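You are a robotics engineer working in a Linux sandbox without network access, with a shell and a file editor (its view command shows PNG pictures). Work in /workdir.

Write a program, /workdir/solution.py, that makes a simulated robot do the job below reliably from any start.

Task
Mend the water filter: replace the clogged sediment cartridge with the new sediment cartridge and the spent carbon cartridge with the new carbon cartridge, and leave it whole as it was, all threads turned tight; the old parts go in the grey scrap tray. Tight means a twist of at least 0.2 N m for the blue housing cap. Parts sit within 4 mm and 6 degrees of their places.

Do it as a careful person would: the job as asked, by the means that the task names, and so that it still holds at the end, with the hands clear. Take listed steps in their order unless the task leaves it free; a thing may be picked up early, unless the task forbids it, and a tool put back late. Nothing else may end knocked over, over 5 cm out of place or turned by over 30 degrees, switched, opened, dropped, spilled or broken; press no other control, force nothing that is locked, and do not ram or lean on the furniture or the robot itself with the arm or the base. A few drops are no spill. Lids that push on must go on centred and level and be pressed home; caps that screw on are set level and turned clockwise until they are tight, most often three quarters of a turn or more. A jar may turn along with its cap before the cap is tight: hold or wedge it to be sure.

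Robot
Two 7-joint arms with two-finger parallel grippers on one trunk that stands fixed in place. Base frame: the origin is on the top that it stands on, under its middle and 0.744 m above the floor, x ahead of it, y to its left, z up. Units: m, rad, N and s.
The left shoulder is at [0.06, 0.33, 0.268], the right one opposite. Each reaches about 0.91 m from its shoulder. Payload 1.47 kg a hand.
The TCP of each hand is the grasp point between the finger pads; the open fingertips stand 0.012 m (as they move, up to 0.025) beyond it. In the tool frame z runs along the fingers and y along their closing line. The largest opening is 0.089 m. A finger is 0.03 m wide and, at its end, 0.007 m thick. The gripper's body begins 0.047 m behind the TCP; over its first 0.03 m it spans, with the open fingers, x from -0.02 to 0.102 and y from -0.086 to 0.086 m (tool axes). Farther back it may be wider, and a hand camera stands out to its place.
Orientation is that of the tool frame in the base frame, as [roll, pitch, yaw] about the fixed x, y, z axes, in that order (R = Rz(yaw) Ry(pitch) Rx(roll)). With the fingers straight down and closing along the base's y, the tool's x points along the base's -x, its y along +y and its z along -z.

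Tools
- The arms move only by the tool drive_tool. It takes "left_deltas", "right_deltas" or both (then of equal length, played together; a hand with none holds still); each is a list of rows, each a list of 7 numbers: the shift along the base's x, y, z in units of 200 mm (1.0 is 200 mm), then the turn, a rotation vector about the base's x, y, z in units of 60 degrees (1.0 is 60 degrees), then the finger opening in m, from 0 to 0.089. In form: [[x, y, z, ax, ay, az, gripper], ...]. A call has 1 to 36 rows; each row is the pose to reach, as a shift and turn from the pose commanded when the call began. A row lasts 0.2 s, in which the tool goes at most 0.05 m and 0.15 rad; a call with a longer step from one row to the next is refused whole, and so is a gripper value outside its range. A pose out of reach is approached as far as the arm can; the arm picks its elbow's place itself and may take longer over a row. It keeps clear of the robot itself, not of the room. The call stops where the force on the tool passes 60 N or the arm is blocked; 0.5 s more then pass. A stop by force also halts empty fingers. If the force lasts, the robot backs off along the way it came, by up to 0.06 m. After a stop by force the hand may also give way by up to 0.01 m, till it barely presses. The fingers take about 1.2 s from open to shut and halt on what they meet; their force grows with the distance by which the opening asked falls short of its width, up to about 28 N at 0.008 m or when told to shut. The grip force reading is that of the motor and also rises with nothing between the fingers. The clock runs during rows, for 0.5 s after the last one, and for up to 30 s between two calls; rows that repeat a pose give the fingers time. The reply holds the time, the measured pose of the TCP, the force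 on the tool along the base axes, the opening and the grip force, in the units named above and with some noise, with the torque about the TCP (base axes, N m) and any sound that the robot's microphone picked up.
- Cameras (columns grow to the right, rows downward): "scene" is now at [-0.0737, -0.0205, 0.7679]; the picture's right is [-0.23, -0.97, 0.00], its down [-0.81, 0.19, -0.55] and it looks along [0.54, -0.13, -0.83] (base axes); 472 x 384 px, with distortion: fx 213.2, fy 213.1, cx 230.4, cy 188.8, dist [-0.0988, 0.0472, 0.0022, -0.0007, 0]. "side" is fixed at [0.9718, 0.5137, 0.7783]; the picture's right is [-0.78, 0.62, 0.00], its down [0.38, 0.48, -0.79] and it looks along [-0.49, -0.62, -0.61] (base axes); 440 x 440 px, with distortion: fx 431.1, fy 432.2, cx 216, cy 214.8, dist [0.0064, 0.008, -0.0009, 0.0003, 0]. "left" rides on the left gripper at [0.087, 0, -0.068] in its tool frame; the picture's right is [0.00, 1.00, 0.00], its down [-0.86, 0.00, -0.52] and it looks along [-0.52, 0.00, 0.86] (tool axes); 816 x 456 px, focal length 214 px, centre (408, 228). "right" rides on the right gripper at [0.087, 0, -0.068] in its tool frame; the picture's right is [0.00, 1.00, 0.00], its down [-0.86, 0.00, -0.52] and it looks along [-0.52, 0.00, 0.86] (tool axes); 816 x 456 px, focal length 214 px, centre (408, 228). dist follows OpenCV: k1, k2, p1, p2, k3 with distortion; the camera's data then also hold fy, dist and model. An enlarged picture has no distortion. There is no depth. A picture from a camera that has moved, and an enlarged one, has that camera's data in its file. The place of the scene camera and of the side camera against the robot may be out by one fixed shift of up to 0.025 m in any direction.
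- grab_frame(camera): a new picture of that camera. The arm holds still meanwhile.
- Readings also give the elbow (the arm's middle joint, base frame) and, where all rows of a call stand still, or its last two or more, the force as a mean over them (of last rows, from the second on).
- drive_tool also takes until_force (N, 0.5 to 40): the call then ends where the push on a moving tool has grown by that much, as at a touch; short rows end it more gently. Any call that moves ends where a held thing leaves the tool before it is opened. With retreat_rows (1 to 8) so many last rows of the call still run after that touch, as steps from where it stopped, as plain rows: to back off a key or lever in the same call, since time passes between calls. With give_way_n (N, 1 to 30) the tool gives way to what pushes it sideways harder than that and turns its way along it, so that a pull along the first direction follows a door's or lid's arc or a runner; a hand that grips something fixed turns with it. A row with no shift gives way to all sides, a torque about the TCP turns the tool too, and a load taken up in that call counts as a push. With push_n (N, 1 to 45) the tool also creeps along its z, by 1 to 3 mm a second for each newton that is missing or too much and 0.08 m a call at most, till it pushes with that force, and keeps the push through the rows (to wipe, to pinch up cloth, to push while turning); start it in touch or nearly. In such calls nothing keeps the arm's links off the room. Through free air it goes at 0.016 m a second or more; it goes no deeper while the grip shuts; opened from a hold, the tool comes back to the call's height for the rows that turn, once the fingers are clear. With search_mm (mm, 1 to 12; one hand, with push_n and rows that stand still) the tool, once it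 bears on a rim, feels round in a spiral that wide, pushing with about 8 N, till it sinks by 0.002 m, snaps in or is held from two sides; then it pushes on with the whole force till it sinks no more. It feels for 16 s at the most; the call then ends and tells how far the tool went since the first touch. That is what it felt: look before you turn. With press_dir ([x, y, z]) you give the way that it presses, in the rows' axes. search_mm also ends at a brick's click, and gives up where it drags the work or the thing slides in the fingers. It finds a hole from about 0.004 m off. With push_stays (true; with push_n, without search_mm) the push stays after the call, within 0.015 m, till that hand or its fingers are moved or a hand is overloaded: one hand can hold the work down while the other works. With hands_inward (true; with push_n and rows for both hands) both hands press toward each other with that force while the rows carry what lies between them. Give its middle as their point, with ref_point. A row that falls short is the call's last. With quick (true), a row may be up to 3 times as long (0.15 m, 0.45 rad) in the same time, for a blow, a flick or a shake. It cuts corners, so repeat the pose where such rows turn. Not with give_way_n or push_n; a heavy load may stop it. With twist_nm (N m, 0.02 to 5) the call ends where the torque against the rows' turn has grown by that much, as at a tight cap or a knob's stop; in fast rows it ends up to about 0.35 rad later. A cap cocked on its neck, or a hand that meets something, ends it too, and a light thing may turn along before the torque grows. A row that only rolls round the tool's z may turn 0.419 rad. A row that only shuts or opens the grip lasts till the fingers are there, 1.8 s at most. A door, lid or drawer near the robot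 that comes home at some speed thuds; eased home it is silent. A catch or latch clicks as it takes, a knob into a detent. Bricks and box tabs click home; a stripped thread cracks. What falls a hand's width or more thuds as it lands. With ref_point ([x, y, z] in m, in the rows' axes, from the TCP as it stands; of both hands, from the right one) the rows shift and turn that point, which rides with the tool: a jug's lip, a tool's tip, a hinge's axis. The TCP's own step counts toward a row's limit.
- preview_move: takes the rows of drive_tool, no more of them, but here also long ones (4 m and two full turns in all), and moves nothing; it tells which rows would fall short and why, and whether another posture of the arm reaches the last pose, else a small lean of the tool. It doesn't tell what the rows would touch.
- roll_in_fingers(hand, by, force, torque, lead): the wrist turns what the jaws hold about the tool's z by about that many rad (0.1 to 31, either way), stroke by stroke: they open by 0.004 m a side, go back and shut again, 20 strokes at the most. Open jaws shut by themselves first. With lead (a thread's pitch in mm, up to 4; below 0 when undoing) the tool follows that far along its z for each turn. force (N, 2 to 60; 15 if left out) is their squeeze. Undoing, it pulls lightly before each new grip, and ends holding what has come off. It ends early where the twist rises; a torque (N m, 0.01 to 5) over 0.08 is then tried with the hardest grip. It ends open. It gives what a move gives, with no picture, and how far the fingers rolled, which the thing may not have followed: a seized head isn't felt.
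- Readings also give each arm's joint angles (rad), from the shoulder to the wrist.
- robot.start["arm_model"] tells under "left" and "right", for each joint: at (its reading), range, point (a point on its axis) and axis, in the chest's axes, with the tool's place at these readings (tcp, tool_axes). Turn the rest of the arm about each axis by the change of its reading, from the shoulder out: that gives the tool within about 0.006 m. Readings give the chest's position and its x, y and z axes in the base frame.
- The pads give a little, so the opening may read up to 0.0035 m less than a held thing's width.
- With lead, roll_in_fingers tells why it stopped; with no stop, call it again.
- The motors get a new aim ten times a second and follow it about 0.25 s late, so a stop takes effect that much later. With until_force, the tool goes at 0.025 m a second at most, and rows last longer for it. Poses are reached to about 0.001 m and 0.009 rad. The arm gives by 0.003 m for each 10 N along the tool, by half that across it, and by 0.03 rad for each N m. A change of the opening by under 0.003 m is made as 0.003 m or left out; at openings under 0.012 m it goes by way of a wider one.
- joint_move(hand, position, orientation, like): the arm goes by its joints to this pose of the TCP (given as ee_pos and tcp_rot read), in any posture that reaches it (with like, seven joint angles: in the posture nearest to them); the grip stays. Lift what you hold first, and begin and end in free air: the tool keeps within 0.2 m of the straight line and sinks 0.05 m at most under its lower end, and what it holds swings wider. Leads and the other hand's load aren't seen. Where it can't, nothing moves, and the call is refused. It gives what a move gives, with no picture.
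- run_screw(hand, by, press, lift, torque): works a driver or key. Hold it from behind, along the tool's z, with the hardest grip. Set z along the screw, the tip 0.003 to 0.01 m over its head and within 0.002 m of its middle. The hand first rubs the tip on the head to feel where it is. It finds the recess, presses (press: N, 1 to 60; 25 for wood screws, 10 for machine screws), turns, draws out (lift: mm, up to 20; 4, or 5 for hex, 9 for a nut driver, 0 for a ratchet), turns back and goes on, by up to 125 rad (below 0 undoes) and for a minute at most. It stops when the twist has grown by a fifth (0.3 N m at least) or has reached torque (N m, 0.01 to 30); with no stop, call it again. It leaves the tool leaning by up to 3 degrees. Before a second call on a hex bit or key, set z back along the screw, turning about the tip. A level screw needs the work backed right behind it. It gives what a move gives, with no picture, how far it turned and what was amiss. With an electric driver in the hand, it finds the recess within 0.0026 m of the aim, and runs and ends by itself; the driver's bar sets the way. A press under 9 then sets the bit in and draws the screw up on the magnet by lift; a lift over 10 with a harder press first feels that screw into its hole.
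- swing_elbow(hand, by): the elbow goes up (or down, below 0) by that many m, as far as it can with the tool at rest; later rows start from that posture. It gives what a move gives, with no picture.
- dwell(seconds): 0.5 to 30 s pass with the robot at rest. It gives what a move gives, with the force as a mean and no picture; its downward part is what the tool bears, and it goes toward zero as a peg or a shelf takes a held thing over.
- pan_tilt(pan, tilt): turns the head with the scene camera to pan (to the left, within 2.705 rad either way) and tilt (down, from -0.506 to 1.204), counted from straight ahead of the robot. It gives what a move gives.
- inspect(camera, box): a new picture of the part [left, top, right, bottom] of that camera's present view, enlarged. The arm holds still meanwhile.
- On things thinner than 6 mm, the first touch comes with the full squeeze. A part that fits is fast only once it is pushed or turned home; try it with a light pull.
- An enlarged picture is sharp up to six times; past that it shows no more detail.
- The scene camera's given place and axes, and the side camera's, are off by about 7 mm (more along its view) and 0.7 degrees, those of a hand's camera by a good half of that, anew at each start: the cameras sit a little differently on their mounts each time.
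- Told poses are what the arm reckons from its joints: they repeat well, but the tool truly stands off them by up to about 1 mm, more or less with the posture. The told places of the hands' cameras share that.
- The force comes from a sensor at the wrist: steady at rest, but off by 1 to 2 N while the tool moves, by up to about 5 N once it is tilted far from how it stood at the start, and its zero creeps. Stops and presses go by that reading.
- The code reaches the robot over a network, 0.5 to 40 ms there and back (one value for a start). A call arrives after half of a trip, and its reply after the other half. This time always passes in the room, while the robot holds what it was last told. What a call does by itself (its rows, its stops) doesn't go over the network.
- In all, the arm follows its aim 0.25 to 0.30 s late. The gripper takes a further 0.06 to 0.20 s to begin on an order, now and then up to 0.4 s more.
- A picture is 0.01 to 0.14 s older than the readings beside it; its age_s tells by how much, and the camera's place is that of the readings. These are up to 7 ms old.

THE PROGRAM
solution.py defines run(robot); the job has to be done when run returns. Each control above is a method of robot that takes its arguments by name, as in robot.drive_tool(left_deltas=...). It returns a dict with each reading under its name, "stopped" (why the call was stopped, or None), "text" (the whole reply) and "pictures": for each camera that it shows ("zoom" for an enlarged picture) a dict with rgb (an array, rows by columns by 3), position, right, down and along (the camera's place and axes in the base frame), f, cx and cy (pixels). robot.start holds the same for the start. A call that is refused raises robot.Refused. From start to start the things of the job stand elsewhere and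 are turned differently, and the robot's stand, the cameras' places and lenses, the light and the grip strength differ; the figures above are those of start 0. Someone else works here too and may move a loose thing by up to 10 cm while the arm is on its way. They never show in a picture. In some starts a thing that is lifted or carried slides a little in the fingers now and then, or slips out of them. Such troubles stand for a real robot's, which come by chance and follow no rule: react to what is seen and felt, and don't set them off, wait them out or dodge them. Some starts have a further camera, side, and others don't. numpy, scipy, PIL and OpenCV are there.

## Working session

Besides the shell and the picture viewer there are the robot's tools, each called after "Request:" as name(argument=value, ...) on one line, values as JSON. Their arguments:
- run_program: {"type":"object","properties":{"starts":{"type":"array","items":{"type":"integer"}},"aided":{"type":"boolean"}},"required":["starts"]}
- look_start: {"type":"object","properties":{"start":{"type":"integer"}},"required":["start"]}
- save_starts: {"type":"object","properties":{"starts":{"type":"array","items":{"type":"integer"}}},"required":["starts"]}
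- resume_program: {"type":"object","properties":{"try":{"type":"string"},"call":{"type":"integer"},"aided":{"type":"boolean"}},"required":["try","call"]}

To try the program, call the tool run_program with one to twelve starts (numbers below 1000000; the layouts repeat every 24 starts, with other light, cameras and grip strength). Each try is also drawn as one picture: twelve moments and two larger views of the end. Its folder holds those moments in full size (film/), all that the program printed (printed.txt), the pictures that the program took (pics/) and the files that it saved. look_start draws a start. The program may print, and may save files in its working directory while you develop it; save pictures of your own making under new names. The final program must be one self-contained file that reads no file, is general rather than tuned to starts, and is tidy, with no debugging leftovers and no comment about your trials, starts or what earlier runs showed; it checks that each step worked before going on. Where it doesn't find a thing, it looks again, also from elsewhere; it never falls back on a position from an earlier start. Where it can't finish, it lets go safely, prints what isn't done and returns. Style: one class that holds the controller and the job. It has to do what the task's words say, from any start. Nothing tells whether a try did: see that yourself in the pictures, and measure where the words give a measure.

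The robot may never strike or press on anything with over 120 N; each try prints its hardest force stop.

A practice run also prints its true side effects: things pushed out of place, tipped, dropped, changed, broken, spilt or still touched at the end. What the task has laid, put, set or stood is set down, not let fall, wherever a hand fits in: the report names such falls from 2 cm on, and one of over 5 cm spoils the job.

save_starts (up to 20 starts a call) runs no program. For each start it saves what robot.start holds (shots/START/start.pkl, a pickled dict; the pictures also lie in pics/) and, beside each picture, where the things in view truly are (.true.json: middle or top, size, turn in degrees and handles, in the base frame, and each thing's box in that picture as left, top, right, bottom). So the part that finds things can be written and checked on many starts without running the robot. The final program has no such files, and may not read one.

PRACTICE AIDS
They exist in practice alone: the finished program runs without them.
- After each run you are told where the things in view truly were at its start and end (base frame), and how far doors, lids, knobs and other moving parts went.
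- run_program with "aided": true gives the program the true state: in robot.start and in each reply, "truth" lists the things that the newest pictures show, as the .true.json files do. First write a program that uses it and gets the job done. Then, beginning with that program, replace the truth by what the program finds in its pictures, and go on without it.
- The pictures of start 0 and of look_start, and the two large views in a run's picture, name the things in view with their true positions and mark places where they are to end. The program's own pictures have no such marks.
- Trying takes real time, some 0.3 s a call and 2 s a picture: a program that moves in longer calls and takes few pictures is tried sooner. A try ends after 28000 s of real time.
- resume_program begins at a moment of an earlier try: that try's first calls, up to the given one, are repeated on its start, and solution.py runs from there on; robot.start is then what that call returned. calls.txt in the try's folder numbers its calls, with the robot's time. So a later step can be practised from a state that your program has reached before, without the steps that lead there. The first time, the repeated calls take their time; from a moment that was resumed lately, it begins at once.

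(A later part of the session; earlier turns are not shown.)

```bash
cd /workdir && cat src/30_vision.py src/40_find.py
```

```text
    # ------------------------------------------------------------------ pictures

    def snapshot(self):
        return self.view_of(self.hand, self.robot.grab_frame(camera=self.hand)["pictures"][self.hand])

    def view_of(self, hand, picture):
        """A hand camera's picture with its geometry and the maps that shapes are matched on."""
        tcp, tool = self.measured(hand)
        view = SimpleNamespace(
            hand=hand, tool=tool, eye=np.array(picture["position"], float), f=float(picture["f"]),
            axes=np.column_stack([picture[k] for k in ("right", "down", "along")]),
            middle=np.array([picture["cx"], picture["cy"]], np.float32),
            rgb=cv2.GaussianBlur(np.asarray(picture["rgb"], np.float32), (0, 0), 0.7))
        view.free = np.ones(view.rgb.shape[:2], np.uint8)
        for box in hand_boxes(self.reading[hand + "_width"])[:9]:
            grown = [(low - 0.004, high + 0.004) for low, high in box]
            view = self.hiding(view, tcp + np.array(list(itertools.product(*grown))) @ tool.T)
        view.colours = self.colour_maps(view)
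        view.grain = {}
        return view

    def hiding(self, view, points):
        """The same view without the pixels that the points enclose."""
        hull = cv2.convexHull(np.clip(self.project(view, points)[0], -9999, 9999).astype(np.int32))
        return SimpleNamespace(**{**vars(view), "free": cv2.fillConvexPoly(view.free.copy(), hull, 0)})

    def colour_maps(self, view):
        """For each colour cue, how well each pixel fits it, from 0 to 1."""
        red, green, blue = cv2.split(view.rgb)
        light = (red + green + blue) / 3
        bright = np.percentile(light[::4, ::4], 85)
        level = light / bright
        spread = (view.rgb.max(axis=2) - view.rgb.min(axis=2)) / (light + 20)
        size = int(view.f / 10) | 1
        around = cv2.dilate(cv2.blur(light, (3, 3)), np.ones((size, size), np.uint8))

        def ramp(value, zero, one):
            return np.clip((value - zero) / (one - zero), 0, 1)

        bluish = ramp((blue - np.maximum(red, green)) / (blue + 15), 0.15, 0.4)
        shaded = ramp(blue / (cv2.dilate(blue * bluish, np.ones((4 * size, 4 * size), np.uint8)) + 5), 0.6, 0.4)
        maps = {"blue": bluish, "inside": shaded, "outside": 1 - shaded,
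                "olive": ramp((green - blue) / (green + 15), 0.12, 0.27) * ramp(np.abs(green - 1.1 * red) / (green + 15), 0.3, 0.18),
                "green": ramp((green - np.maximum(red, blue)) / (green + 15), 0.08, 0.22),
                "black": ramp(level, 0.45, 0.25),
                "white": ramp(level, 0.25, 0.5) * ramp(spread, 0.6, 0.35),
                "brown": ramp((red - green) / (red + 15), 0.15, 0.3) * ramp(level, 0.9, 0.65),
                "grey": ramp(level, 0.85, 0.6) * ramp(spread, 0.5, 0.25),
                "hollow": ramp(light / (around + 5), 0.8, 0.5)}
        return np.array([maps[cue] for cue in CUES[2:]], np.float16)

    def grain_map(self, view, blur):
        """The direction of the edges near each pixel, as a doubled angle scaled by their clarity."""
        if blur not in view.grain:
            image = np.log(cv2.GaussianBlur(view.rgb, (0, 0), 0.5 * blur) + 20)
            image += 1.5 * (image - image.mean(axis=2, keepdims=True))
            gx, gy = (cv2.Sobel(image, cv2.CV_32F, *order) * (1 + 0.5 * blur) / 8 for order in ((1, 0), (0, 1)))
            xx, yy, xy = (cv2.GaussianBlur(a.sum(axis=2), (0, 0), blur) for a in (gx * gx, gy * gy, gx * gy))
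            view.grain[blur] = np.float16(np.stack([yy - xx, -2 * xy]) / (xx + yy + 0.003))
        return view.grain[blur]

    def camera(self, view):
        """A view's eye point and axes, corrected for how its camera sits on the hand."""
        mount = self.mount[view.hand]
        return view.eye + view.tool @ mount[:3], turn(view.tool @ mount[3:]) @ view.axes

    def project(self, view, points):
        """The points' pixels, and which of them lie in the picture and clear of the hand."""
        eye, axes = (a.astype(points.dtype) for a in self.camera(view))
        local = ((points - eye).reshape(-1, 3) @ axes).reshape(points.shape)
        pixels = local[..., :2] * (view.f / np.maximum(local[..., 2:], 0.003)) + view.middle
        rows, columns = self.cells(view, pixels)
        inside = (np.abs(pixels[..., 0] - columns) < 1) & (np.abs(pixels[..., 1] - rows) < 1)
        return pixels, inside & (local[..., 2] > 0.02) & (view.free[rows, columns] > 0)

    @staticmethod
    def cells(view, pixels):
        height, width = view.free.shape
        return (np.clip(pixels[..., 1] + 0.5, 0, height - 1).astype(np.int32),
                np.clip(pixels[..., 0] + 0.5, 0, width - 1).astype(np.int32))

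    # ------------------------------------------------------------------ matching shapes

    def outline(self, view, kind, centres, axes):
        """A shape's sample points at many poses: their pixels, outward normals and visibility."""
        height, radius, place, far, cue, face, slope = self.shapes[kind]
        height, radius = height * self.scale, radius * self.scale
        to_eye = self.camera(view)[0].astype(centres.dtype) - centres
        above = np.sum(to_eye * axes, axis=1, keepdims=True)
        aside = to_eye - above * axes
        away = np.linalg.norm(aside, axis=1, keepdims=True) + 1e-6
        front = aside / away
        limb = np.arccos(np.minimum(radius / away, 1))
        angle = far * np.pi + place * (limb + far * (np.pi - 2 * limb))
        cos, sin = np.cos(angle)[..., None], np.sin(angle)[..., None]
        front, across, axes = front[:, None], np.cross(axes, front)[:, None], axes[:, None]
        outward = cos * front + sin * across
        tangent = np.where((cue == 1)[:, None], axes, cos * across - sin * front)
        points = centres[:, None] + height[:, None] * axes + radius[:, None] * outward
        pixels, seen = self.project(view, points)
        seen &= ((far > 0) | (away > radius)) & (face * (above - height) >= slope * away)
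        for slot in self.open_slots() if kind != "cap" else []:
            x, y, z = np.moveaxis(points - self.on_filter(slot, RIM_HEIGHT).astype(points.dtype), -1, 0)
            seen &= (z > 0) | (np.hypot(x, y) > HOUSING_RADIUS * self.scale)
        eye, frame = (a.astype(centres.dtype) for a in self.camera(view))
        normal = np.cross(points - eye, tangent)
        normal *= np.sign(np.sum(normal * outward, axis=2, keepdims=True))
        return pixels, unit((normal.reshape(-1, 3) @ frame[:, :2]).reshape(pixels.shape)), seen

    def match(self, views, kind, centres, axes, slack):
        """How well a shape fits the views at each pose (about 0 to 1), to within slack metres."""
        cue = self.shapes[kind][4].astype(int)
        edge, cues = cue < 2, np.unique(cue)
        member = (cue[:, None] == cues).astype(np.float32)
        weights = np.full((len(centres), len(cues)), 4.0)
        totals = np.where(cues >= CUES.index("inside"), 1.0, 0.2) * weights
        centres, axes = centres.astype(np.float32), np.broadcast_to(axes, centres.shape).astype(np.float32)
        in_view = np.zeros(len(centres))
        for view in views:
            shown = np.flatnonzero(self.project(view, centres)[1] | (len(centres) < 3000))
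            if not len(shown):
                continue
            distance = np.maximum(np.linalg.norm(centres - view.eye, axis=1), 0.15)
            blur = 0.5 * slack * view.f / np.percentile(distance[shown], 25)
            grain = self.grain_map(view, float(1.5 ** max(0, round(np.log(blur) / np.log(1.5)))))
            for some in np.array_split(shown, 1 + len(shown) // 2000):
                pixels, normals, seen = self.outline(view, kind, centres[some], axes[some])
                rows, columns = self.cells(view, pixels)
                if kind != "cap":
                    seen &= view.colours[0, rows, columns] < 0.9
                nx, ny = normals[:, edge, 0], normals[:, edge, 1]
                cos, sin = grain[:, rows[:, edge], columns[:, edge]]
                fits = np.empty(seen.shape, np.float32)
                fits[:, edge] = cos * (ny * ny - nx * nx) - sin * 2 * nx * ny
                fits[:, ~edge] = view.colours[cue[~edge] - 2, rows[:, ~edge], columns[:, ~edge]]
                totals[some] += (fits * seen) @ member / distance[some, None] ** 2
                weights[some] += seen @ member / distance[some, None] ** 2
                in_view[some] += seen[:, edge].mean(axis=1)
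        floor, power = np.array([CUE_WEIGHTS.get(CUES[i], (0.0, 1.0)) for i in cues]).T
        score = np.prod((floor + (1 - floor) * np.maximum(totals / weights, 0)) ** power, axis=1)
        return score * np.minimum(in_view / 0.6, 1)

    def blue_area(self, view, parts):
        """The pixels that the caps among the parts cover; no edge shows within them."""
        area = np.zeros(view.free.shape, np.uint8)
        radius = self.shapes["cap"][1]
        for kind, centre, axis in parts:
            if kind == "cap":
                sunk = centre - axis * KNOB_HEIGHT * self.scale
                pixels = self.outline(view, kind, np.array([centre, sunk]), np.array([axis, axis]))[0]
                for corners in (pixels[0, radius > 0.03], pixels[:, radius < 0.03].reshape(-1, 2)):
                    cv2.fillConvexPoly(area, cv2.convexHull(np.clip(corners + 0.5, -9999, 9999).astype(np.int32)), 1)
        return area

    def edges(self, view, part, span, covered):
        """The strongest edge within span metres of each outline point: pixels, normals, weights."""
        kind, centre, axis = part
        pixels, normals, seen = (a[0] for a in self.outline(view, kind, centre[None], axis[None]))
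        seen &= (self.shapes[kind][4] < 2) & (covered[self.cells(view, pixels + 2 * normals)] == 0)
        reach = max(2.0, span * view.f / np.linalg.norm(centre - view.eye))
        steps = np.arange(-np.ceil(reach) - 1, np.ceil(reach) + 1.1, 0.5)
        lines = pixels[:, None] + steps[:, None] * normals[:, None]
        sideways = (normals[:, ::-1] * [1, -1])[:, None]
        profile = np.mean([cv2.remap(view.rgb, (lines + k * sideways).astype(np.float32), None, cv2.INTER_LINEAR,
                                     borderMode=cv2.BORDER_REPLICATE) for k in (-1, 0, 1)], axis=0)
        slope = profile[:, 2:] - profile[:, :-2]
        strength = np.linalg.norm(slope, axis=2)
        if kind == "cap":
            blue = (profile[..., 2] - profile[..., :2].max(axis=2)) / (profile[..., 2] + 15)
            strength *= blue[:, :-2] - blue[:, 2:] > 0.025
        steps = steps[1:-1]
        best = np.argmax((strength * np.exp(-(steps / reach) ** 2))[:, 1:-1], axis=1) + 1
        before, peak, after = (strength[np.arange(len(best)), best + k] for k in (-1, 0, 1))
        offset = steps[best] + np.clip(0.25 * (after - before) / np.maximum(2 * peak - before - after, 0.01), -1, 1)
        return pixels + offset[:, None] * normals, normals, seen * (peak + 0.01) / (peak + 8)

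    def fit(self, views, model, guess, sigma, spans):
        """Least squares fit of outlines to edges. model(values) lists (kind, centre, axis).

        Returns the values and the mean weight of the outline points that lie on an edge.
        """
        def misses(offsets):
            parts = model(guess + offsets * sigma)
            return np.concatenate([
                np.sum((self.outline(view, kind, centre[None], axis[None])[0][0] - pixels) * normals, axis=1)
                for (view, (kind, centre, axis)), (pixels, normals, _) in zip(itertools.product(views, parts), found)])

        offsets = np.zeros(len(guess))
        for span in spans:
            parts, found = model(guess + offsets * sigma), []
            for view in views:
                covered = self.blue_area(view, parts)
                found += [self.edges(view, part, span, covered) for part in parts]
            weights = np.concatenate([f[2] for f in found])
            soft = max(0.7, 300 * span)

            def residuals(offsets):
                miss = misses(offsets)
                return np.concatenate([weights * miss / (1 + (miss / soft) ** 2) ** 0.4, 0.5 * offsets])

            offsets = least_squares(residuals, offsets, method="lm", max_nfev=5 * (len(guess) + 1)).x
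        return guess + offsets * sigma, weights @ (np.abs(misses(offsets)) < 1.0) / (np.count_nonzero(weights) + 5)

    # ------------------------------------------------------------------ finding things in pictures

    def map_points(self, height):
        cells = lattice(*map(np.arange, MAP_SHAPE))
        return np.dstack([MAP_CORNER + cells * MAP_CELL, np.full(MAP_SHAPE, self.table + height)])

    def from_above(self, views, feature, height):
        """A map of a feature of the pictures at a height over the table: the views' median, or NaN."""
        points, layers = self.map_points(height).astype(np.float32), []
        for view in views:
            pixels, seen = self.project(view, points)
            seen &= np.linalg.norm((points - view.eye)[..., :2], axis=2) < 0.65
            layers.append(np.where(seen, cv2.remap(feature(view.rgb), pixels, None, cv2.INTER_LINEAR), np.nan))
        with warnings.catch_warnings():
            warnings.simplefilter("ignore", RuntimeWarning)
            return np.nanmedian(layers, axis=0).astype(np.float32)

    def find_row(self, views, caps, xs, ys, yaws):
        """The filter's pose, out of those given, at which these caps fit best; and their score."""
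        step = xs[1] - xs[0]
        centres = lattice(xs, ys, [self.table + CAP_MIDDLE * self.scale]).reshape(-1, 3)
        score = self.match(views, "cap", centres, UP, 0.012).reshape(len(xs), len(ys)).astype(np.float32)
        best = (None, -1.0)
        for yaw in yaws:
            shifts = [(1 - cap.slot) * heading(yaw) * SPACING * self.scale / step for cap in caps]
            each = [cv2.warpAffine(score, np.float32([[1, 0, y], [0, 1, x]]), score.shape[::-1]) for x, y, _ in shifts]
            joint = (np.mean(each, axis=0) + np.min(each, axis=0)) / 2
            if joint.max() > best[1]:
                best = np.append(centres[np.argmax(joint), :2], yaw), joint.max()
        return best

    def calibrate(self, views):
        """Finds the filter, and from its caps the scale, the table's height and the cameras' mounts."""
        pose, score = self.find_row(views, self.caps, np.arange(0.1, 0.95, 0.008), np.arange(-0.6, 0.6, 0.008),
                                    np.arange(0, np.pi, 0.05))

        def model(values):
            self.filter, self.table, self.scale = values[:3], values[3], float(values[4])
            self.mount = {"left": values[7:13], "right": values[13:]}
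            return [("cap", self.on_filter(slot, CAP_MIDDLE + rise), UP) for slot, rise in enumerate([*values[5:7], 0])]

        sigma = np.array([0.02, 0.02, 0.1, 0.01, 0.05, 0.003, 0.003] + ([0.004] * 3 + [0.008] * 3) * 2)
        guess = np.concatenate([pose, [self.table, self.scale], np.zeros(14)])
        values, quality = self.fit(views, model, guess, sigma, (0.016, 0.012, 0.008, 0.004, 0.003))
        model(values if quality > 0.45 else guess)
        return score > 0.05 and quality > 0.45

    def orient_filter(self, views):
        """Tells the sediment end, with its blue inlet and brown cartridge, from the yellow resin end."""
        evidence = []
        for _ in range(2):
            self.set_filter(self.filter + [0, 0, np.pi])
            inlet, yellow = [0.0], [0.0]
            for view in views:
                wall = self.on_filter(0, 0.055)
                wall += RADIUS * unit((view.eye - wall) * [1, 1, 0])
                pixels, seen = self.project(view, np.array([self.on_filter(*INLET), wall]))
                rows, columns = self.cells(view, pixels)
                seen &= self.blue_area(view, [("cap", cap.centre, UP) for cap in self.caps])[rows, columns] == 0
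                _, green, blue = view.rgb[rows[1], columns[1]]
                inlet += [view.colours[0, rows[0], columns[0]]] * int(seen[0])
                yellow += [(2 * green - blue) / 100] * int(seen[1])
            evidence.append(np.mean(inlet) - np.median(yellow))
        if evidence[0] > evidence[1]:
            self.set_filter(self.filter + [0, 0, np.pi])

    def find_tray(self, views, near=None):
        """The tray is a dark rectangle with the bright table all around it."""
        light = self.from_above(views, lambda rgb: rgb.max(axis=2) / np.float32(np.percentile(rgb, 90)), 0.03)
        bright = np.nan_to_num(np.clip(light, 0.3, 0.75), nan=0.5)
        offsets = lattice(*[np.arange(-48, 49) * MAP_CELL] * 2)
        best, points = (0.15, None, None), self.map_points(TRAY_HALF_SIZES[2])
        for yaw in np.arange(0, np.pi, 0.08):
            beyond = np.max(np.abs(offsets @ turn(yaw * UP)[:2, :2]) - TRAY_HALF_SIZES[:2], axis=2)
            ring, rim = (beyond > 0.008) & (beyond < 0.03), (beyond < -0.008) & (beyond > -0.06)
            contrast = cv2.filter2D(bright, -1, ring / ring.sum() - rim / rim.sum())
            if near is not None:
                contrast *= np.linalg.norm(points - near, axis=2) < 0.15
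            if contrast.max() > best[0]:
                best = contrast.max(), points.reshape(-1, 3)[np.argmax(contrast)], yaw
        return None if best[1] is None else solid(best[1], turn(best[2] * UP), TRAY_HALF_SIZES, wall=0.012)

    def find_leaflet(self, views):
        """The leaflet is a sloping sheet of fine print on pale ground. Returns it and its prop, as solids."""
        def print_share(rgb):
            paper = cv2.morphologyEx(rgb, cv2.MORPH_CLOSE, np.ones((7, 7), np.uint8))
            light, ground = rgb.mean(axis=2), paper.mean(axis=2)
            pale = (np.ptp(paper, axis=2) < 0.45 * ground) & (ground > 0.35 * np.percentile(light, 85))
            return np.minimum(cv2.GaussianBlur((pale & (light < 0.85 * ground)).astype(np.float32), (0, 0), 5) / 0.1, 1)

        def sheets(poses):
            frames = turn(poses[:, 2:3] * UP) @ turn(poses[:, 3:] * [1, 0, 0])
            return np.column_stack([poses[:, :2], self.table + LEAFLET_HALF_SIZES[1] * frames[:, 2, 1]]), frames

        def score_at(poses, blur):
            centres, frames = sheets(poses)
            points = (centres[:, None] + samples.reshape(-1, 3) @ frames.transpose(0, 2, 1)).astype(np.float32)
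            totals, counts = 0.0, 30.0
            for view, printed in zip(views, prints):
                pixels, seen = self.project(view, points.reshape(-1, *samples.shape))
                rows, columns = self.cells(view, pixels)
                fits, (dx, dy) = printed[rows, columns], np.moveaxis(unit(np.gradient(pixels[:, 0], axis=2)), -1, 0)
                cos, sin = self.grain_map(view, blur)[:, rows[:, 0], columns[:, 0]]
                fits[:, 0] = cos * (dx * dx - dy * dy) + sin * 2 * dx * dy
                totals, counts = totals + np.sum(fits * seen, axis=(2, 3)), counts + np.sum(seen, axis=(2, 3))
            return totals / counts @ weights

        corners = np.array([[1, 1, 0], [-1, 1, 0], [-1, -1, 0], [1, -1, 0]]) * LEAFLET_HALF_SIZES
        border = np.linspace(corners, np.roll(corners, 1, axis=0), 8, axis=1)[:, 1:-1]
        sizes, weights = np.array([(1.0, 1.5), (0.4, 0.4), (0.8, 0.6), (1.3, -0.7)]).T
        samples, prints = sizes[:, None, None, None] * border, [print_share(view.rgb) for view in views]
        poses = lattice(np.arange(0.1, 0.8, 0.05), np.arange(-0.4, 0.41, 0.05), np.arange(20) * np.pi / 10, [0.4, 1.1])
        poses = poses.reshape(-1, 4)
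        for spread, blur in ((0.02, 7.6), (0.012, 7.6), (0.008, 7.6), (0.005, 3.375), (0.003, 3.375), (0.002, 1.5)):
            best = poses[np.argsort(-score_at(poses, blur))[:12]]
            poses = np.vstack([best, np.repeat(best, 60, axis=0) + self.random.normal(0, spread, (720, 4)) * [1, 1, 5, 7]])
        score = score_at(poses, 1.5)
        if score.max() < 0.6:
            return []
        centre, frame = (a[np.argmax(score)] for a in sheets(poses))
        back = unit(frame[:, 1] * [1, 1, 0])
        prop = centre * [1, 1, 0] + 0.065 * back + self.table * UP
        return [solid(centre, frame, LEAFLET_HALF_SIZES, 0.01),
                solid(prop, np.column_stack([frame[:, 0], back, UP]), (0.13, 0.06, centre[2] - self.table))]

    def find_plain(self, views):
        """Each map cell's distance from the nearest edge on the table, such as that of the board."""
        def contrast(rgb):
            return cv2.morphologyEx(np.log(cv2.blur(rgb, (3, 3)) + 20), cv2.MORPH_GRADIENT, np.ones((5, 5))).max(axis=2)

        edges = np.nan_to_num(self.from_above(views, contrast, 0.005), nan=1.0)
        return cell_distances(cv2.blur(edges, (3, 3)) < 0.25)

    def plausibility(self, part, centres, axes, slack):
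        """From 0 to 1: lower where the part would reach into something, or hover with nothing to rest on."""
        radius = RADIUS * self.scale
        cores = centres + np.array([-1, 0, 1])[:, None, None] * (self.size(part)[0] - radius) * axes
        gap = self.clearance(cores, part).min(axis=0) - radius
        for slot in self.vacant_slots(part):
            gap[np.linalg.norm(centres - self.seat(part, slot), axis=1) < (0.04 if part.kind == "cap" else 0.008)] = 0
        hover = np.minimum(centres[:, 2] - self.underside(part, axes) - self.table, gap) - 0.015
        return np.clip(1 - np.maximum(-gap - 0.004 - slack, hover) / 0.015, 0.3, 1)

    def rate(self, views, part, centres, axes, slack):
        return self.plausibility(part, centres, axes, slack) * self.match(views, part.kind, centres, axes, slack)

    def search(self, views, part, near=None, radius=0.15):
        """Likely poses of a loose part, near a point or anywhere: (score, centre, axis), best first."""
        if near is None:
            places = lattice(np.arange(-0.02, 0.95, 0.012), np.arange(-0.62, 0.62, 0.012), [0.0])
        else:
            places = near * [1, 1, 0] + lattice(*[np.arange(-radius, radius + 0.001, 0.01)] * 2, [0.0])
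        places = places.reshape(-1, 3)
        ways = np.vstack([UP, heading(np.arange(10) * np.pi / 10)])
        ways = np.vstack([ways, -ways]) if part.kind == "cap" else ways
        leaning = [unit(UP + slope * heading(np.arange(16) * np.pi / 8)) for slope in (0.35, 0.9, 2.2)]
        ways = np.vstack([ways, *leaning])
        axes = np.repeat(ways, len(places), axis=0)
        centres = np.tile(places, (len(ways), 1))
        centres[:, 2] = self.table + 0.005 + self.underside(part, axes)
        rests = (axes[:, 2] % 1 == 0) | (np.abs(self.clearance(centres + 0.04 * axes, part) - 0.02) < 0.025)
        centres, axes = centres[rests], axes[rests]
        score, seeds = self.rate(views, part, centres, axes, 0.014), []
        for _ in range(16 if near is None else 8):
            best = np.argmax(score)
            seeds.append((centres[best], axes[best], self.table))
            alike = np.linalg.norm(centres - centres[best], axis=1) < (0.04 if near is None else 0.02)
            score[alike & (np.abs(axes[:, 2] - axes[best, 2]) < 0.3)] = -1
        for seat in (self.seat(part, slot) for slot in self.vacant_slots(part)):
            seeds.append((seat, UP, seat[2] - self.size(part)[0]))
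        return self.climb(views, part, seeds)

    def climb(self, views, part, seeds, brood=100):
        """Improves (centre, axis, floor) guesses by ever finer random steps: each as it rests, and free to tilt."""
        centres, axes, floors = (np.repeat(column, 2 * brood, axis=0) for column in zip(*seeds))
        free = np.tile(np.repeat([0, 1], brood), len(seeds))
        for spread in (0.015, 0.012, 0.009, 0.006, 0.004, 0.003, 0.002, 0.0015, 0.001):
            shifts, swings = self.random.normal(0, spread, (2, len(centres), 3))
            shifts[::brood] = swings[::brood] = swings[free == 0, :2] = 0
            centres, axes = centres + shifts, Rotation.from_rotvec(17 * swings).apply(axes)
            lowest = floors + self.underside(part, axes)
            centres[:, 2] = np.clip(centres[:, 2], lowest - 0.002, lowest + 0.008 + 0.028 * free)
            score = self.rate(views, part, centres, axes, min(0.003 + spread, 0.014)) * (1 - 0.05 * free)
            best = np.repeat(score.reshape(-1, brood).argmax(axis=1) + np.arange(0, len(score), brood), brood)
            score, centres, axes = score[best], centres[best], axes[best]
        return sorted(zip(score[::brood], centres[::brood], axes[::brood]), key=lambda found: -found[0])

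    def polish(self, views, part):
        """Fits a loose part's pose to close views, and returns how well it then matches the last one."""
        frame = frame_about(part.axis)

        def model(values):
            return [(part.kind, values[:3], unit(frame @ np.append(values[3:], 1)))]

        sigma = np.array([0.004, 0.004, 0.004, 0.06, 0.06])
        values, _ = self.fit(views, model, np.append(part.centre, [0, 0]), sigma, (0.005, 0.003, 0.002))
        if model(values)[0][2][2] ** 2 > np.cos(0.16 if part.kind == "cap" else 0.1) ** 2:
            frame, sigma[3:] = frame_about(UP * np.sign(part.axis[2])), 1e-5
            values, _ = self.fit(views, model, np.append(values[:3], [0, 0]), sigma, (0.003, 0.002))
        _, part.centre, part.axis = model(values)[0]
        if part.kind != "cap" and part.axis[2] < 0:
            part.axis = -part.axis
        return self.match(views[-1:], part.kind, part.centre[None], part.axis, 0.004)[0]

    def refit_filter(self, views):
        """Updates the filter's pose from the caps that are on it. Tells whether they were seen.

        An open housing's place is better known from its own cap, unless the filter has moved since.
        """
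        caps = [cap for cap in self.caps if cap.slot is not None]
        known = [(slot, self.on_filter(slot, 0)) for slot in self.open_slots()]
        near = np.arange(-0.24, 0.24, 0.008)
        x, y, yaw = before = self.filter
        found, _ = self.find_row(views, caps, x + near, y + near, yaw + np.arange(-0.7, 0.71, 0.05))

        def model(values):
            self.filter = values[:3]
            return [("cap", self.on_filter(cap.slot, CAP_MIDDLE + values[3 + cap.slot]), UP) for cap in caps]

        sigma, fits = np.array([0.01, 0.01, 0.1, 0.002, 0.002, 0.001]), []
        for guess, spans in ((before, (0.006, 0.003, 0.002)), (found, (0.012, 0.006, 0.003, 0.002))):
            fits.append(self.fit(views, model, np.append(guess, np.zeros(3)), sigma, spans))
        values, quality = max(fits, key=lambda result: result[1])
        self.filter = before
        if quality > 0.4:
            self.set_filter(values[:3], values[3:])
        for slot, point in known:
            if np.linalg.norm(self.on_filter(slot, 0) - point) < 0.005:
                self.pin_filter(slot, point)
        return quality > 0.4
```

```bash
cd /workdir && cat src/50_look.py src/60_handle.py
```

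```text
    # ------------------------------------------------------------------ going to look

    def open_view(self):
        if self.opening[self.hand] < WIDEST:
            self.grip(WIDEST)
        return self.snapshot()

    def scan(self, swing=0.0):
        """Pictures of the whole table from both hands; swing rolls the cameras to other viewpoints."""
        views = []
        for hand, postures in ((self.hand, SURVEY[::-1]), (OTHER[self.hand], SURVEY)):
            self.use(hand)
            views += [self.open_view() for joints in postures if self.swing_to(joints + swing * np.eye(7)[6])]
        if len(views) < 3:
            raise RuntimeError("the hands' cameras cannot get a view of the table")
        return views

    def survey(self):
        """Finds the filter, the tray, the leaflet and the new cartridges."""
        views = [self.view_of(hand, self.robot.start["pictures"][hand]) for hand in SHOULDER]
        self.hand = max(SHOULDER, key=lambda hand: self.measured(hand)[0][1] * SHOULDER[hand][1])
        self.use(OTHER[self.hand])
        for swing in (0.0, 1.2, -1.2):
            views = views[-2:] + self.scan(swing)
            if self.calibrate(views):
                self.orient_filter(views)
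                self.tray = self.find_tray(views)
            if self.tray:
                break
        else:
            raise RuntimeError("the filter and the tray were not found")
        self.scenery, self.plain = self.find_leaflet(views), self.find_plain(views)
        for part in self.new[::-1]:
            _, part.centre, part.axis = self.search(views, part)[0]

    def look(self, target, offsets):
        """Pictures of a point from above, with the camera about so far to its sides; none if it cannot get two."""
        away = {hand: np.linalg.norm((target - shoulder)[:2]) for hand, shoulder in SHOULDER.items()}
        self.use(self.hand if away[self.hand] < max(0.66, min(away.values()) + 0.06) else OTHER[self.hand])
        views = []
        for offset in sorted(offsets, key=lambda offset: -offset @ (self.measured()[0] - target)):
            eye = (target + offset) * [1, 1, 0] + (0.27 + 0.5 * target[2]) * UP
            eye = np.clip(eye, LOOK_SPACE[0] - HAND_CAMERA[0], LOOK_SPACE[1] + HAND_CAMERA[0])
            if any(self.travel(*pose) for pose in self.viewpoints(target, eye)):
                views.append(self.open_view())
        return views if len(views) > 1 else []

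    def viewpoints(self, target, eye):
        """Tool poses that are clear, have the camera near the eye point and show the target, best first."""
        x, y, z = eye - SHOULDER[self.hand]
        swing, distance, height, lean, roll = np.hsplit(lattice(
            np.arctan2(y, x) + [0, -0.4, 0.4], np.hypot(x, y) - [0, 0.04, 0.08, 0.13, 0.2, -0.06, -0.12],
            z + [0, 0.05, 0.12], [0, -0.4], np.linspace(-2.2, 2.2, 9)).reshape(-1, 5), 5)
        eyes = SHOULDER[self.hand] + distance * heading(swing[:, 0]) + height * UP
        tools = turn(swing * UP) @ turn(lean * LEFTWARD) @ turn(roll * UP) @ FINGERS_DOWN
        positions = eyes - tools @ HAND_CAMERA
        sight = np.einsum("ni,nij->nj", unit(target - eyes), tools)
        cost = (np.linalg.norm(eyes - eye, axis=1) / 0.06
                + sight[:, 1] ** 2 + 20 * np.maximum(np.abs(sight[:, 0] + 0.3) - 0.2, 0)
                + 300 * np.linalg.norm(positions - np.clip(positions, *LOOK_SPACE), axis=1)
                + 100 * np.maximum(0.22 - np.linalg.norm((positions - SHOULDER[self.hand])[:, :2], axis=1), 0))
        positions, tools, eyes, cost = (a[np.argsort(cost)[:300]] for a in (positions, tools, eyes, cost))
        ray = target + np.linspace(0.25, 0.9, 8)[:, None, None] * (eyes - target)
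        gaps = np.min(self.gaps(positions, tools, WIDEST), axis=0)
        cost += (self.postures(self.hand, tools, positions)[1].min(axis=0) + (np.maximum(0.045 - gaps, 0) / 0.01) ** 2
                 + 2 * (self.clearance(ray).min(axis=0) < 0.005))
        return [(positions[i], tools[i]) for i in np.argsort(cost)[[0, 1, 3, 6, 10, 16, 24, 36, 50]]]

    def look_at_filter(self, slot):
        """Measures the filter's place anew from two sides. Returns the pictures."""
        for aside in (0.07, 0.1, 0.05):
            across = aside * heading(self.filter[2] + np.pi / 2)
            target = self.on_filter(0.5 + slot / 2, CAP_MIDDLE)
            views = self.look(target, [across, -across])
            if views and self.refit_filter(views):
                if np.linalg.norm(self.on_filter(0.5 + slot / 2, CAP_MIDDLE) - target) < 0.03:
                    return views
        raise RuntimeError("the filter was not found again")

    def look_at_tray(self):
        along = 0.07 * self.tray.frame[:, 1]
        views = self.look(self.tray.centre + 0.08 * UP, [along, -along])
        tray = views and self.find_tray(views, self.tray.centre) or self.find_tray(self.scan())
        if tray is None:
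            raise RuntimeError("the tray was not found again")
        self.tray = tray

    def look_for(self, part, centre, axis):
        """Looks closely for a loose part about a pose. Returns its score and pose there, and the pictures."""
        for _ in range(3):
            part.centre, part.axis = centre, axis
            if abs(axis[2]) > 0.9:
                side = 0.12 * unit(np.cross(UP, centre - SHOULDER[self.hand]))
                offsets = [side, -side]
            else:
                along = 0.17 * unit(axis * [1, 1, 0])
                side = 0.5 * np.cross(UP, along)
                offsets = [along, -along, max(side, -side, key=lambda side: self.clearance(centre + side, part))]
            views = self.look(centre, offsets)
            score, centre, axis = self.search(views, part, centre)[0] if views else (0.0, centre, axis)
            if score < RECOGNISED:
                break
            if np.linalg.norm(centre - part.centre) < 0.04 and abs(axis @ part.axis) > 0.8:
                return score, centre, axis, views
        return 0.0, part.centre, part.axis, None

    def locate(self, part):
        """Finds a loose part where it last was, or else anywhere on the table. Returns close pictures."""
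        part.slot = None
        sightings = [self.look_for(part, part.centre, part.axis)]
        for swing, enough in ((0.0, CERTAIN), (1.2, RECOGNISED)):
            guesses = self.search(self.scan(swing), part)[:6] if sightings[0][0] < enough else []
            for score, centre, axis in guesses:
                seen = any(np.linalg.norm(centre - other[1]) < (0.1 if other[0] else 0.03) for other in sightings)
                if score > 0.6 * RECOGNISED and sightings[0][0] < CERTAIN and not seen:
                    sightings.append(self.look_for(part, centre, axis))
                    sightings.sort(key=lambda sighting: -sighting[0])
        _, part.centre, part.axis, views = sightings[0]
        if not views:
            self.setbacks += 2
            raise RuntimeError(f"the {part.name} is nowhere to be seen")
        self.polish(views, part)
        for slot in self.vacant_slots(part):
            top_offset = part.centre - self.seat(part, slot) + self.size(part)[0] * (part.axis - UP)
            if np.linalg.norm(top_offset / [0.012, 0.012, 0.018]) < 1:
                part.centre, part.axis, part.slot = self.seat(part, slot), UP, slot
        return views

    # ------------------------------------------------------------------ choosing how to carry a part

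    def hold_of(self, part, lean, bite, end=1):
        """The part's pose in the tool, gripped bite metres deep at one end with the tool leaning."""
        half, radius = self.size(part)
        width = 2 * (KNOB_RADIUS * self.scale if part.kind == "cap" and bite < KNOB_HEIGHT else radius)
        outward = -np.array([np.sin(lean), 0.0, np.cos(lean)])
        inset = bite - 0.009 * np.cos(lean) - 0.015 * abs(np.sin(lean))
        centre = (fingertip(width) - 0.009) * UP - (half - inset) * outward
        return SimpleNamespace(part=part, width=width, centre=centre, axis=end * outward)

    def holds(self, part):
        """The ways to hold the part as it rests: (cost, hold, its axis in the room)."""
        if part.kind == "cap" and part.axis[2] > 0.9:
            choices = [(0.0, 0.0, KNOB_BITE * self.scale, 1)]
        elif part.kind == "cap" and part.axis[2] < -0.8:
            choices = [(0.0, side * lean, 0.035, -1) for lean in (0.3, 0.55, 0.8) for side in (-1, 1)]
        elif part.kind == "cap":
            choices = [(0.0, side * lean, 0.054, 1) for lean in (0.6, 1.0, 1.25, 1.45, 1.8, 2.2) for side in (-1, 1)]
        elif self.upright(part):
            bite = (SEAT_HEIGHT + LENGTH - RIM_HEIGHT) * self.scale - 0.004
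            choices = [(2 * abs(lean), lean, bite, 1) for lean in (0.0, -0.2, 0.2, -0.4, 0.4, -0.55, 0.55)]
        else:
            choices = [(30 * (0.06 - bite), lean, bite, 1) for bite in (0.058, 0.036, 0.026)
                       for lean in (0.0, -0.5, 0.5, -0.8, 0.8, -1.05, 1.05, -1.25, 1.25)]
        axes = [part.axis, -part.axis] if part.kind != "cap" and abs(part.axis[2]) < 0.6 else [part.axis]
        return [(cost, self.hold_of(part, *style), axis) for cost, *style in choices for axis in axes]

    @staticmethod
    def tool_poses(hold, centre, axis, count=24):
        """The tool poses all round an axis that put the held part at a place."""
        in_tool = np.column_stack([unit(np.cross([0, 1, 0], hold.axis)), [0, 1, 0], hold.axis])
        tools = frame_about(axis) @ turn(np.arange(count)[:, None] * UP * 2 * np.pi / count) @ in_tool.T
        return centre - tools @ hold.centre, tools

    def rated_poses(self, hand, hold, centre, axis, rise):
        """The usable tool poses for gripping or leaving a part at a place: (cost, pose, opening), best first.

        After setbacks the costs are shaken up, so that other ways get their turn.
        """
        positions, tools = self.tool_poses(hold, centre, axis, 24 if abs(axis[2]) > 0.9 else 48)
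        near = (tools[:, 2, 2] < -0.25) & (np.linalg.norm(positions - SHOULDER[hand], axis=1) < 0.92)
        strain = np.full(len(tools), np.inf)
        if near.any():
            stops = positions[near], positions[near] + max(rise, STAND_OFF) * UP
            strain[near] = self.postures(hand, tools[near], *stops)[1].min(axis=0)
        positions, tools, strain = (a[np.isfinite(strain)] for a in (positions, tools, strain))
        if not len(strain):
            return []
        strain += self.crowding(positions, tools, hold.width, hold.part) / 2
        strain += self.random.uniform(0, 0.5 * self.setbacks, len(strain))
        rated = []
        for play, penalty in ((0.024, 0.0), (0.012, 0.7)):
            opening = min(hold.width + play, WIDEST)
            cost = strain + penalty + self.crowding(positions, tools, opening, hold.part) / 2
            rated += [(c, pose, opening) for c, pose in zip(cost, zip(positions, tools)) if np.isfinite(c)]
        return sorted(rated, key=lambda option: option[0])

    def rise_for(self, part, slot):
        """How far a part has to be lifted to come clear of its housing, or of the table and the tray."""
        if slot is None:
            return 0.05
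        return 0.02 + self.scale * (0.04 if part.kind == "cap" else RIM_HEIGHT - SEAT_HEIGHT)

    def placings(self, hand, hold, goals):
        """The best ways to leave the held part at one of the goals: (cost, pose, opening, goal)."""
        options = []
        for goal in sorted(goals, key=lambda goal: goal.cost):
            if len(options) > 3 and goal.cost > min(option[0] for option in options):
                break
            rated = self.rated_poses(hand, hold, goal.centre, goal.axis, self.rise_for(hold.part, goal.slot))
            options += [(cost + goal.cost, pose, opening, goal) for cost, pose, opening in rated[:9:4]]
        return sorted(options, key=lambda option: option[0])

    def plan(self, part, goals):
        """Chooses the hand and the grasp for taking a part to one of the goals, or returns None."""
        grasps, rise = [], self.rise_for(part, part.slot)
        for hand, (cost, hold, axis) in itertools.product(SHOULDER, self.holds(part)):
            for strain, pose, opening in self.rated_poses(hand, hold, part.centre, axis, rise)[:1]:
                grasps.append(SimpleNamespace(hand=hand, hold=hold, pose=pose, opening=opening,
                                              cost=cost + strain + 0.5 * (hand != self.hand)))
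        best, least = None, np.inf
        for grasp in sorted(grasps, key=lambda grasp: grasp.cost):
            placings = self.placings(grasp.hand, grasp.hold, goals) if grasp.cost < least else []
            if placings and grasp.cost + placings[0][0] < least:
                best, least = grasp, grasp.cost + placings[0][0]
        return best

    def pushes(self, part, angle, count=1500):
        """Ways for the closed fingertips to push a part in a direction: (cost, hand, pose, shift)."""
        points, across = self.part_points(part, np.zeros(3), part.axis), heading(angle + np.pi / 2)
        back, aside, depth, lean, skew, roll = np.hsplit(self.random.uniform(
            [0.0, -0.85, 0.006, 0.0, -1.6, -np.pi], [0.02, 0.85, 0.025, 0.9, 1.6, np.pi], (count, 6)), 6)
        tools = turn((angle + skew) * UP) @ turn(lean * LEFTWARD) @ turn(roll * UP) @ FINGERS_DOWN
        height = points[:, 2].max() - depth + np.abs(tools[:, 2, :2]) @ [[0.015], [0.008]]
        positions = (part.centre + (np.min(points @ heading(angle)) - back) * heading(angle)
                     + aside * np.max(points @ across) * across + height * UP - fingertip(0.0) * tools[:, :, 2])
        cost = self.crowding(positions, tools, 0.0, None) + (np.abs(aside) - 40 * depth)[:, 0]
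        positions, tools, cost = (a[np.argsort(cost)[:200]] for a in (positions, tools, cost))
        shift = PUSH * heading(angle)
        stops = positions - STAND_OFF * tools[:, :, 2], positions, positions + shift
        overlap = -np.min([self.gaps(positions + share * shift, tools, 0.0)[0] for share in (0.3, 0.5, 0.7)], axis=0)
        cost += (self.crowding(stops[0], tools, 0.0, None) + self.crowding(stops[2], tools, 0.0, part)
                 + np.where(overlap > 0.004, 0, np.inf))
        return [(c, hand, pose, shift) for hand in SHOULDER
                for c, pose in zip(cost + self.postures(hand, tools, *stops)[1].min(axis=0), zip(positions, tools))
                if np.isfinite(c)]

    # ------------------------------------------------------------------ carrying a part

    @staticmethod
    def stand_off(pose, distance=STAND_OFF):
        """The pose from which the open fingers slide down over a part."""
        position, tool = pose
        return position + distance * unit(UP - tool[2, 1] * tool[:, 1]), tool

    def nearest_pose(self, hold, centre, axis, tool):
        """Of the tool poses that put a held part at a place, the one turned most like the given axes."""
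        if hold.part.kind != "cap" and axis @ tool @ hold.axis < 0:
            axis = -axis
        positions, tools = self.tool_poses(hold, centre, axis, 360)
        best = np.argmax(np.sum(tools * tool, axis=(1, 2)))
        return positions[best], tools[best]

    def close_on(self, hold, pose):
        """Goes from the stand-off down to the grasp and shuts the fingers on the part."""
        self.move(*self.stand_off(pose, np.linalg.norm(pose[0] - self.measured()[0])))
        if self.move(*pose, step=0.005, until_force=5) and np.linalg.norm(self.measured()[0] - pose[0]) > 0.008:
            raise RuntimeError(f"the fingers met something on the way to the {hold.part.name}")
        self.shut(hold)

    def shut(self, hold):
        self.grip(0.0)
        if abs(self.sensed("width") - hold.width) > 0.006:
            raise RuntimeError(f"the fingers missed the {hold.part.name}")

    def pick(self, grasp, views):
        """Takes a part, after a last look at it from just above. Tells whether the hand could get to it."""
        hold, part, (position, tool) = grasp.hold, grasp.hold.part, grasp.pose
        self.use(grasp.hand)
        self.grip(grasp.opening)
        if not self.travel(*self.stand_off(grasp.pose), position, position + self.rise_for(part, part.slot) * UP):
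            return False
        views, before = views + [self.snapshot()], part.centre
        if part.slot is None:
            seen = self.polish(views, part) > 0.6 * RECOGNISED
        else:
            seen = self.refit_filter(views)
        if not seen or np.linalg.norm(part.centre - before) > 0.012:
            raise RuntimeError(f"the {part.name} is not where it was")
        self.close_on(hold, self.nearest_pose(hold, part.centre, part.axis, tool))
        self.lift(hold)
        return True

    def lift(self, hold):
        """Lifts the gripped part clear, away from anything that it leans on."""
        part, self.held = hold.part, hold
        rise = self.rise_for(part, part.slot) * (UP - 0.6 * part.axis[2] * part.axis * [1, 1, 0])
        position, tool = self.measured()
        slot, part.slot = part.slot, None
        if self.move(position + 0.015 * unit(rise), step=0.005, until_force=7):
            part.slot, self.held = slot, None
            self.move(position)
            raise RuntimeError(f"the {part.name} is stuck")
        self.move(position + rise, tool, step=0.015)

    def push_clear(self, part):
        """Pushes a part away from what hems it in, if possible toward the table's middle. Tells whether it could."""
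        points, angles = self.part_points(part, part.centre, part.axis), np.arange(16) * np.pi / 8
        upper = points[points[:, 2] > part.centre[2] - 0.005]
        room = sum(self.clearance(upper + way * heading(angles)[:, None], part).min(axis=1) for way in (0.02, 0.06))
        room += 0.025 * heading(angles) @ unit(self.on_filter(1, 0) * [0.7, 0, 1] - part.centre)
        options = [(cost - 50 * room[i], *push)
                   for i in np.argsort(-room)[:5] for cost, *push in self.pushes(part, angles[i])]
        for _, hand, (position, tool), shift in sorted(options, key=lambda option: option[0])[:12:2]:
            self.use(hand)
            self.grip(0.0)
            if self.travel(position - STAND_OFF * tool[:, 2], tool, position, position + shift):
                if self.move(position, step=0.004, until_force=4):
                    self.shift(0.002 * UP)
                self.shift(shift, step=0.002, until_force=8)
                self.shift(STAND_OFF * UP, step=0.015)
                part.centre = part.centre + shift / 2
                return True
        return False

    def carry_to(self, goals):
        """Carries the load to above the best of its goals. Returns the tool pose there and the opening."""
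        hold = self.held
        for _, (position, tool), opening, goal in self.placings(self.hand, hold, goals)[:8]:
            if self.travel(position + self.rise_for(hold.part, goal.slot) * UP, tool, position):
                return (position, tool), opening
        raise RuntimeError(f"the {hold.part.name} cannot be taken to its place")

    def lower(self, pose, depth=0.012):
        """Lowers the load until it bears, at most depth below the pose. Returns its height over the pose."""
        position, tool = pose
        self.move(np.append(position[:2], self.measured()[0][2]), tool, step=0.01)
        for height, step in ((0.012, 0.005), (-depth, 0.0012)):
            if self.measured()[0][2] > position[2] + height and self.move(
                    position + height * UP, tool, step=step, until_force=3.5):
                break
        return self.measured()[0][2] - position[2]

    def let_go(self, opening):
        """Opens the fingers and draws them clear of the part."""
        position, tool = self.measured()
        if self.held:
            self.held.part.centre, self.held.part.axis = position + tool @ self.held.centre, tool @ self.held.axis
        self.held = None
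        self.grip(opening)
        self.move(*self.stand_off((position, tool)), step=0.015)

    def set_down(self, goals):
        """Stands the load on the table or in the tray, and sees where it has stayed."""
        part = self.held.part
        pose, opening = self.carry_to(goals)
        if not -0.018 < self.lower(pose, 0.02) < 0.026:
            raise RuntimeError(f"the {part.name} did not come to rest where it should")
        self.let_go(opening)
        if not self.in_sight(part, [self.snapshot()]):
            self.locate(part)

    def in_sight(self, part, views):
        """Whether the pictures show the part where it is taken to be."""
        around = part.centre + lattice(*[(-0.004, 0, 0.004)] * 3).reshape(-1, 3)
        return self.match(views, part.kind, around, part.axis, 0.006).max() > 0.7 * RECOGNISED

    def set_in(self, slot, rise=0.0):
        """Lowers the load into or onto a housing, to rise above its seat. Returns the opening to leave it with."""
        pose, opening = self.carry_to(self.slot_goals(self.held.part, slot))
        pose = pose[0] + rise * UP, pose[1]
        height = self.lower(pose)
        if height > SAG:
            self.send(self.rows_to([self.aim[self.hand]] * 3), push_n=4, search_mm=6, press_dir=[0, 0, -1])
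            self.aim[self.hand] = self.measured()
            height = self.lower((np.append(self.measured()[0][:2], pose[0][2]), pose[1]))
        if not -0.007 < height < SAG:
            raise RuntimeError(f"the {self.held.part.name} does not go home")
        return opening
```

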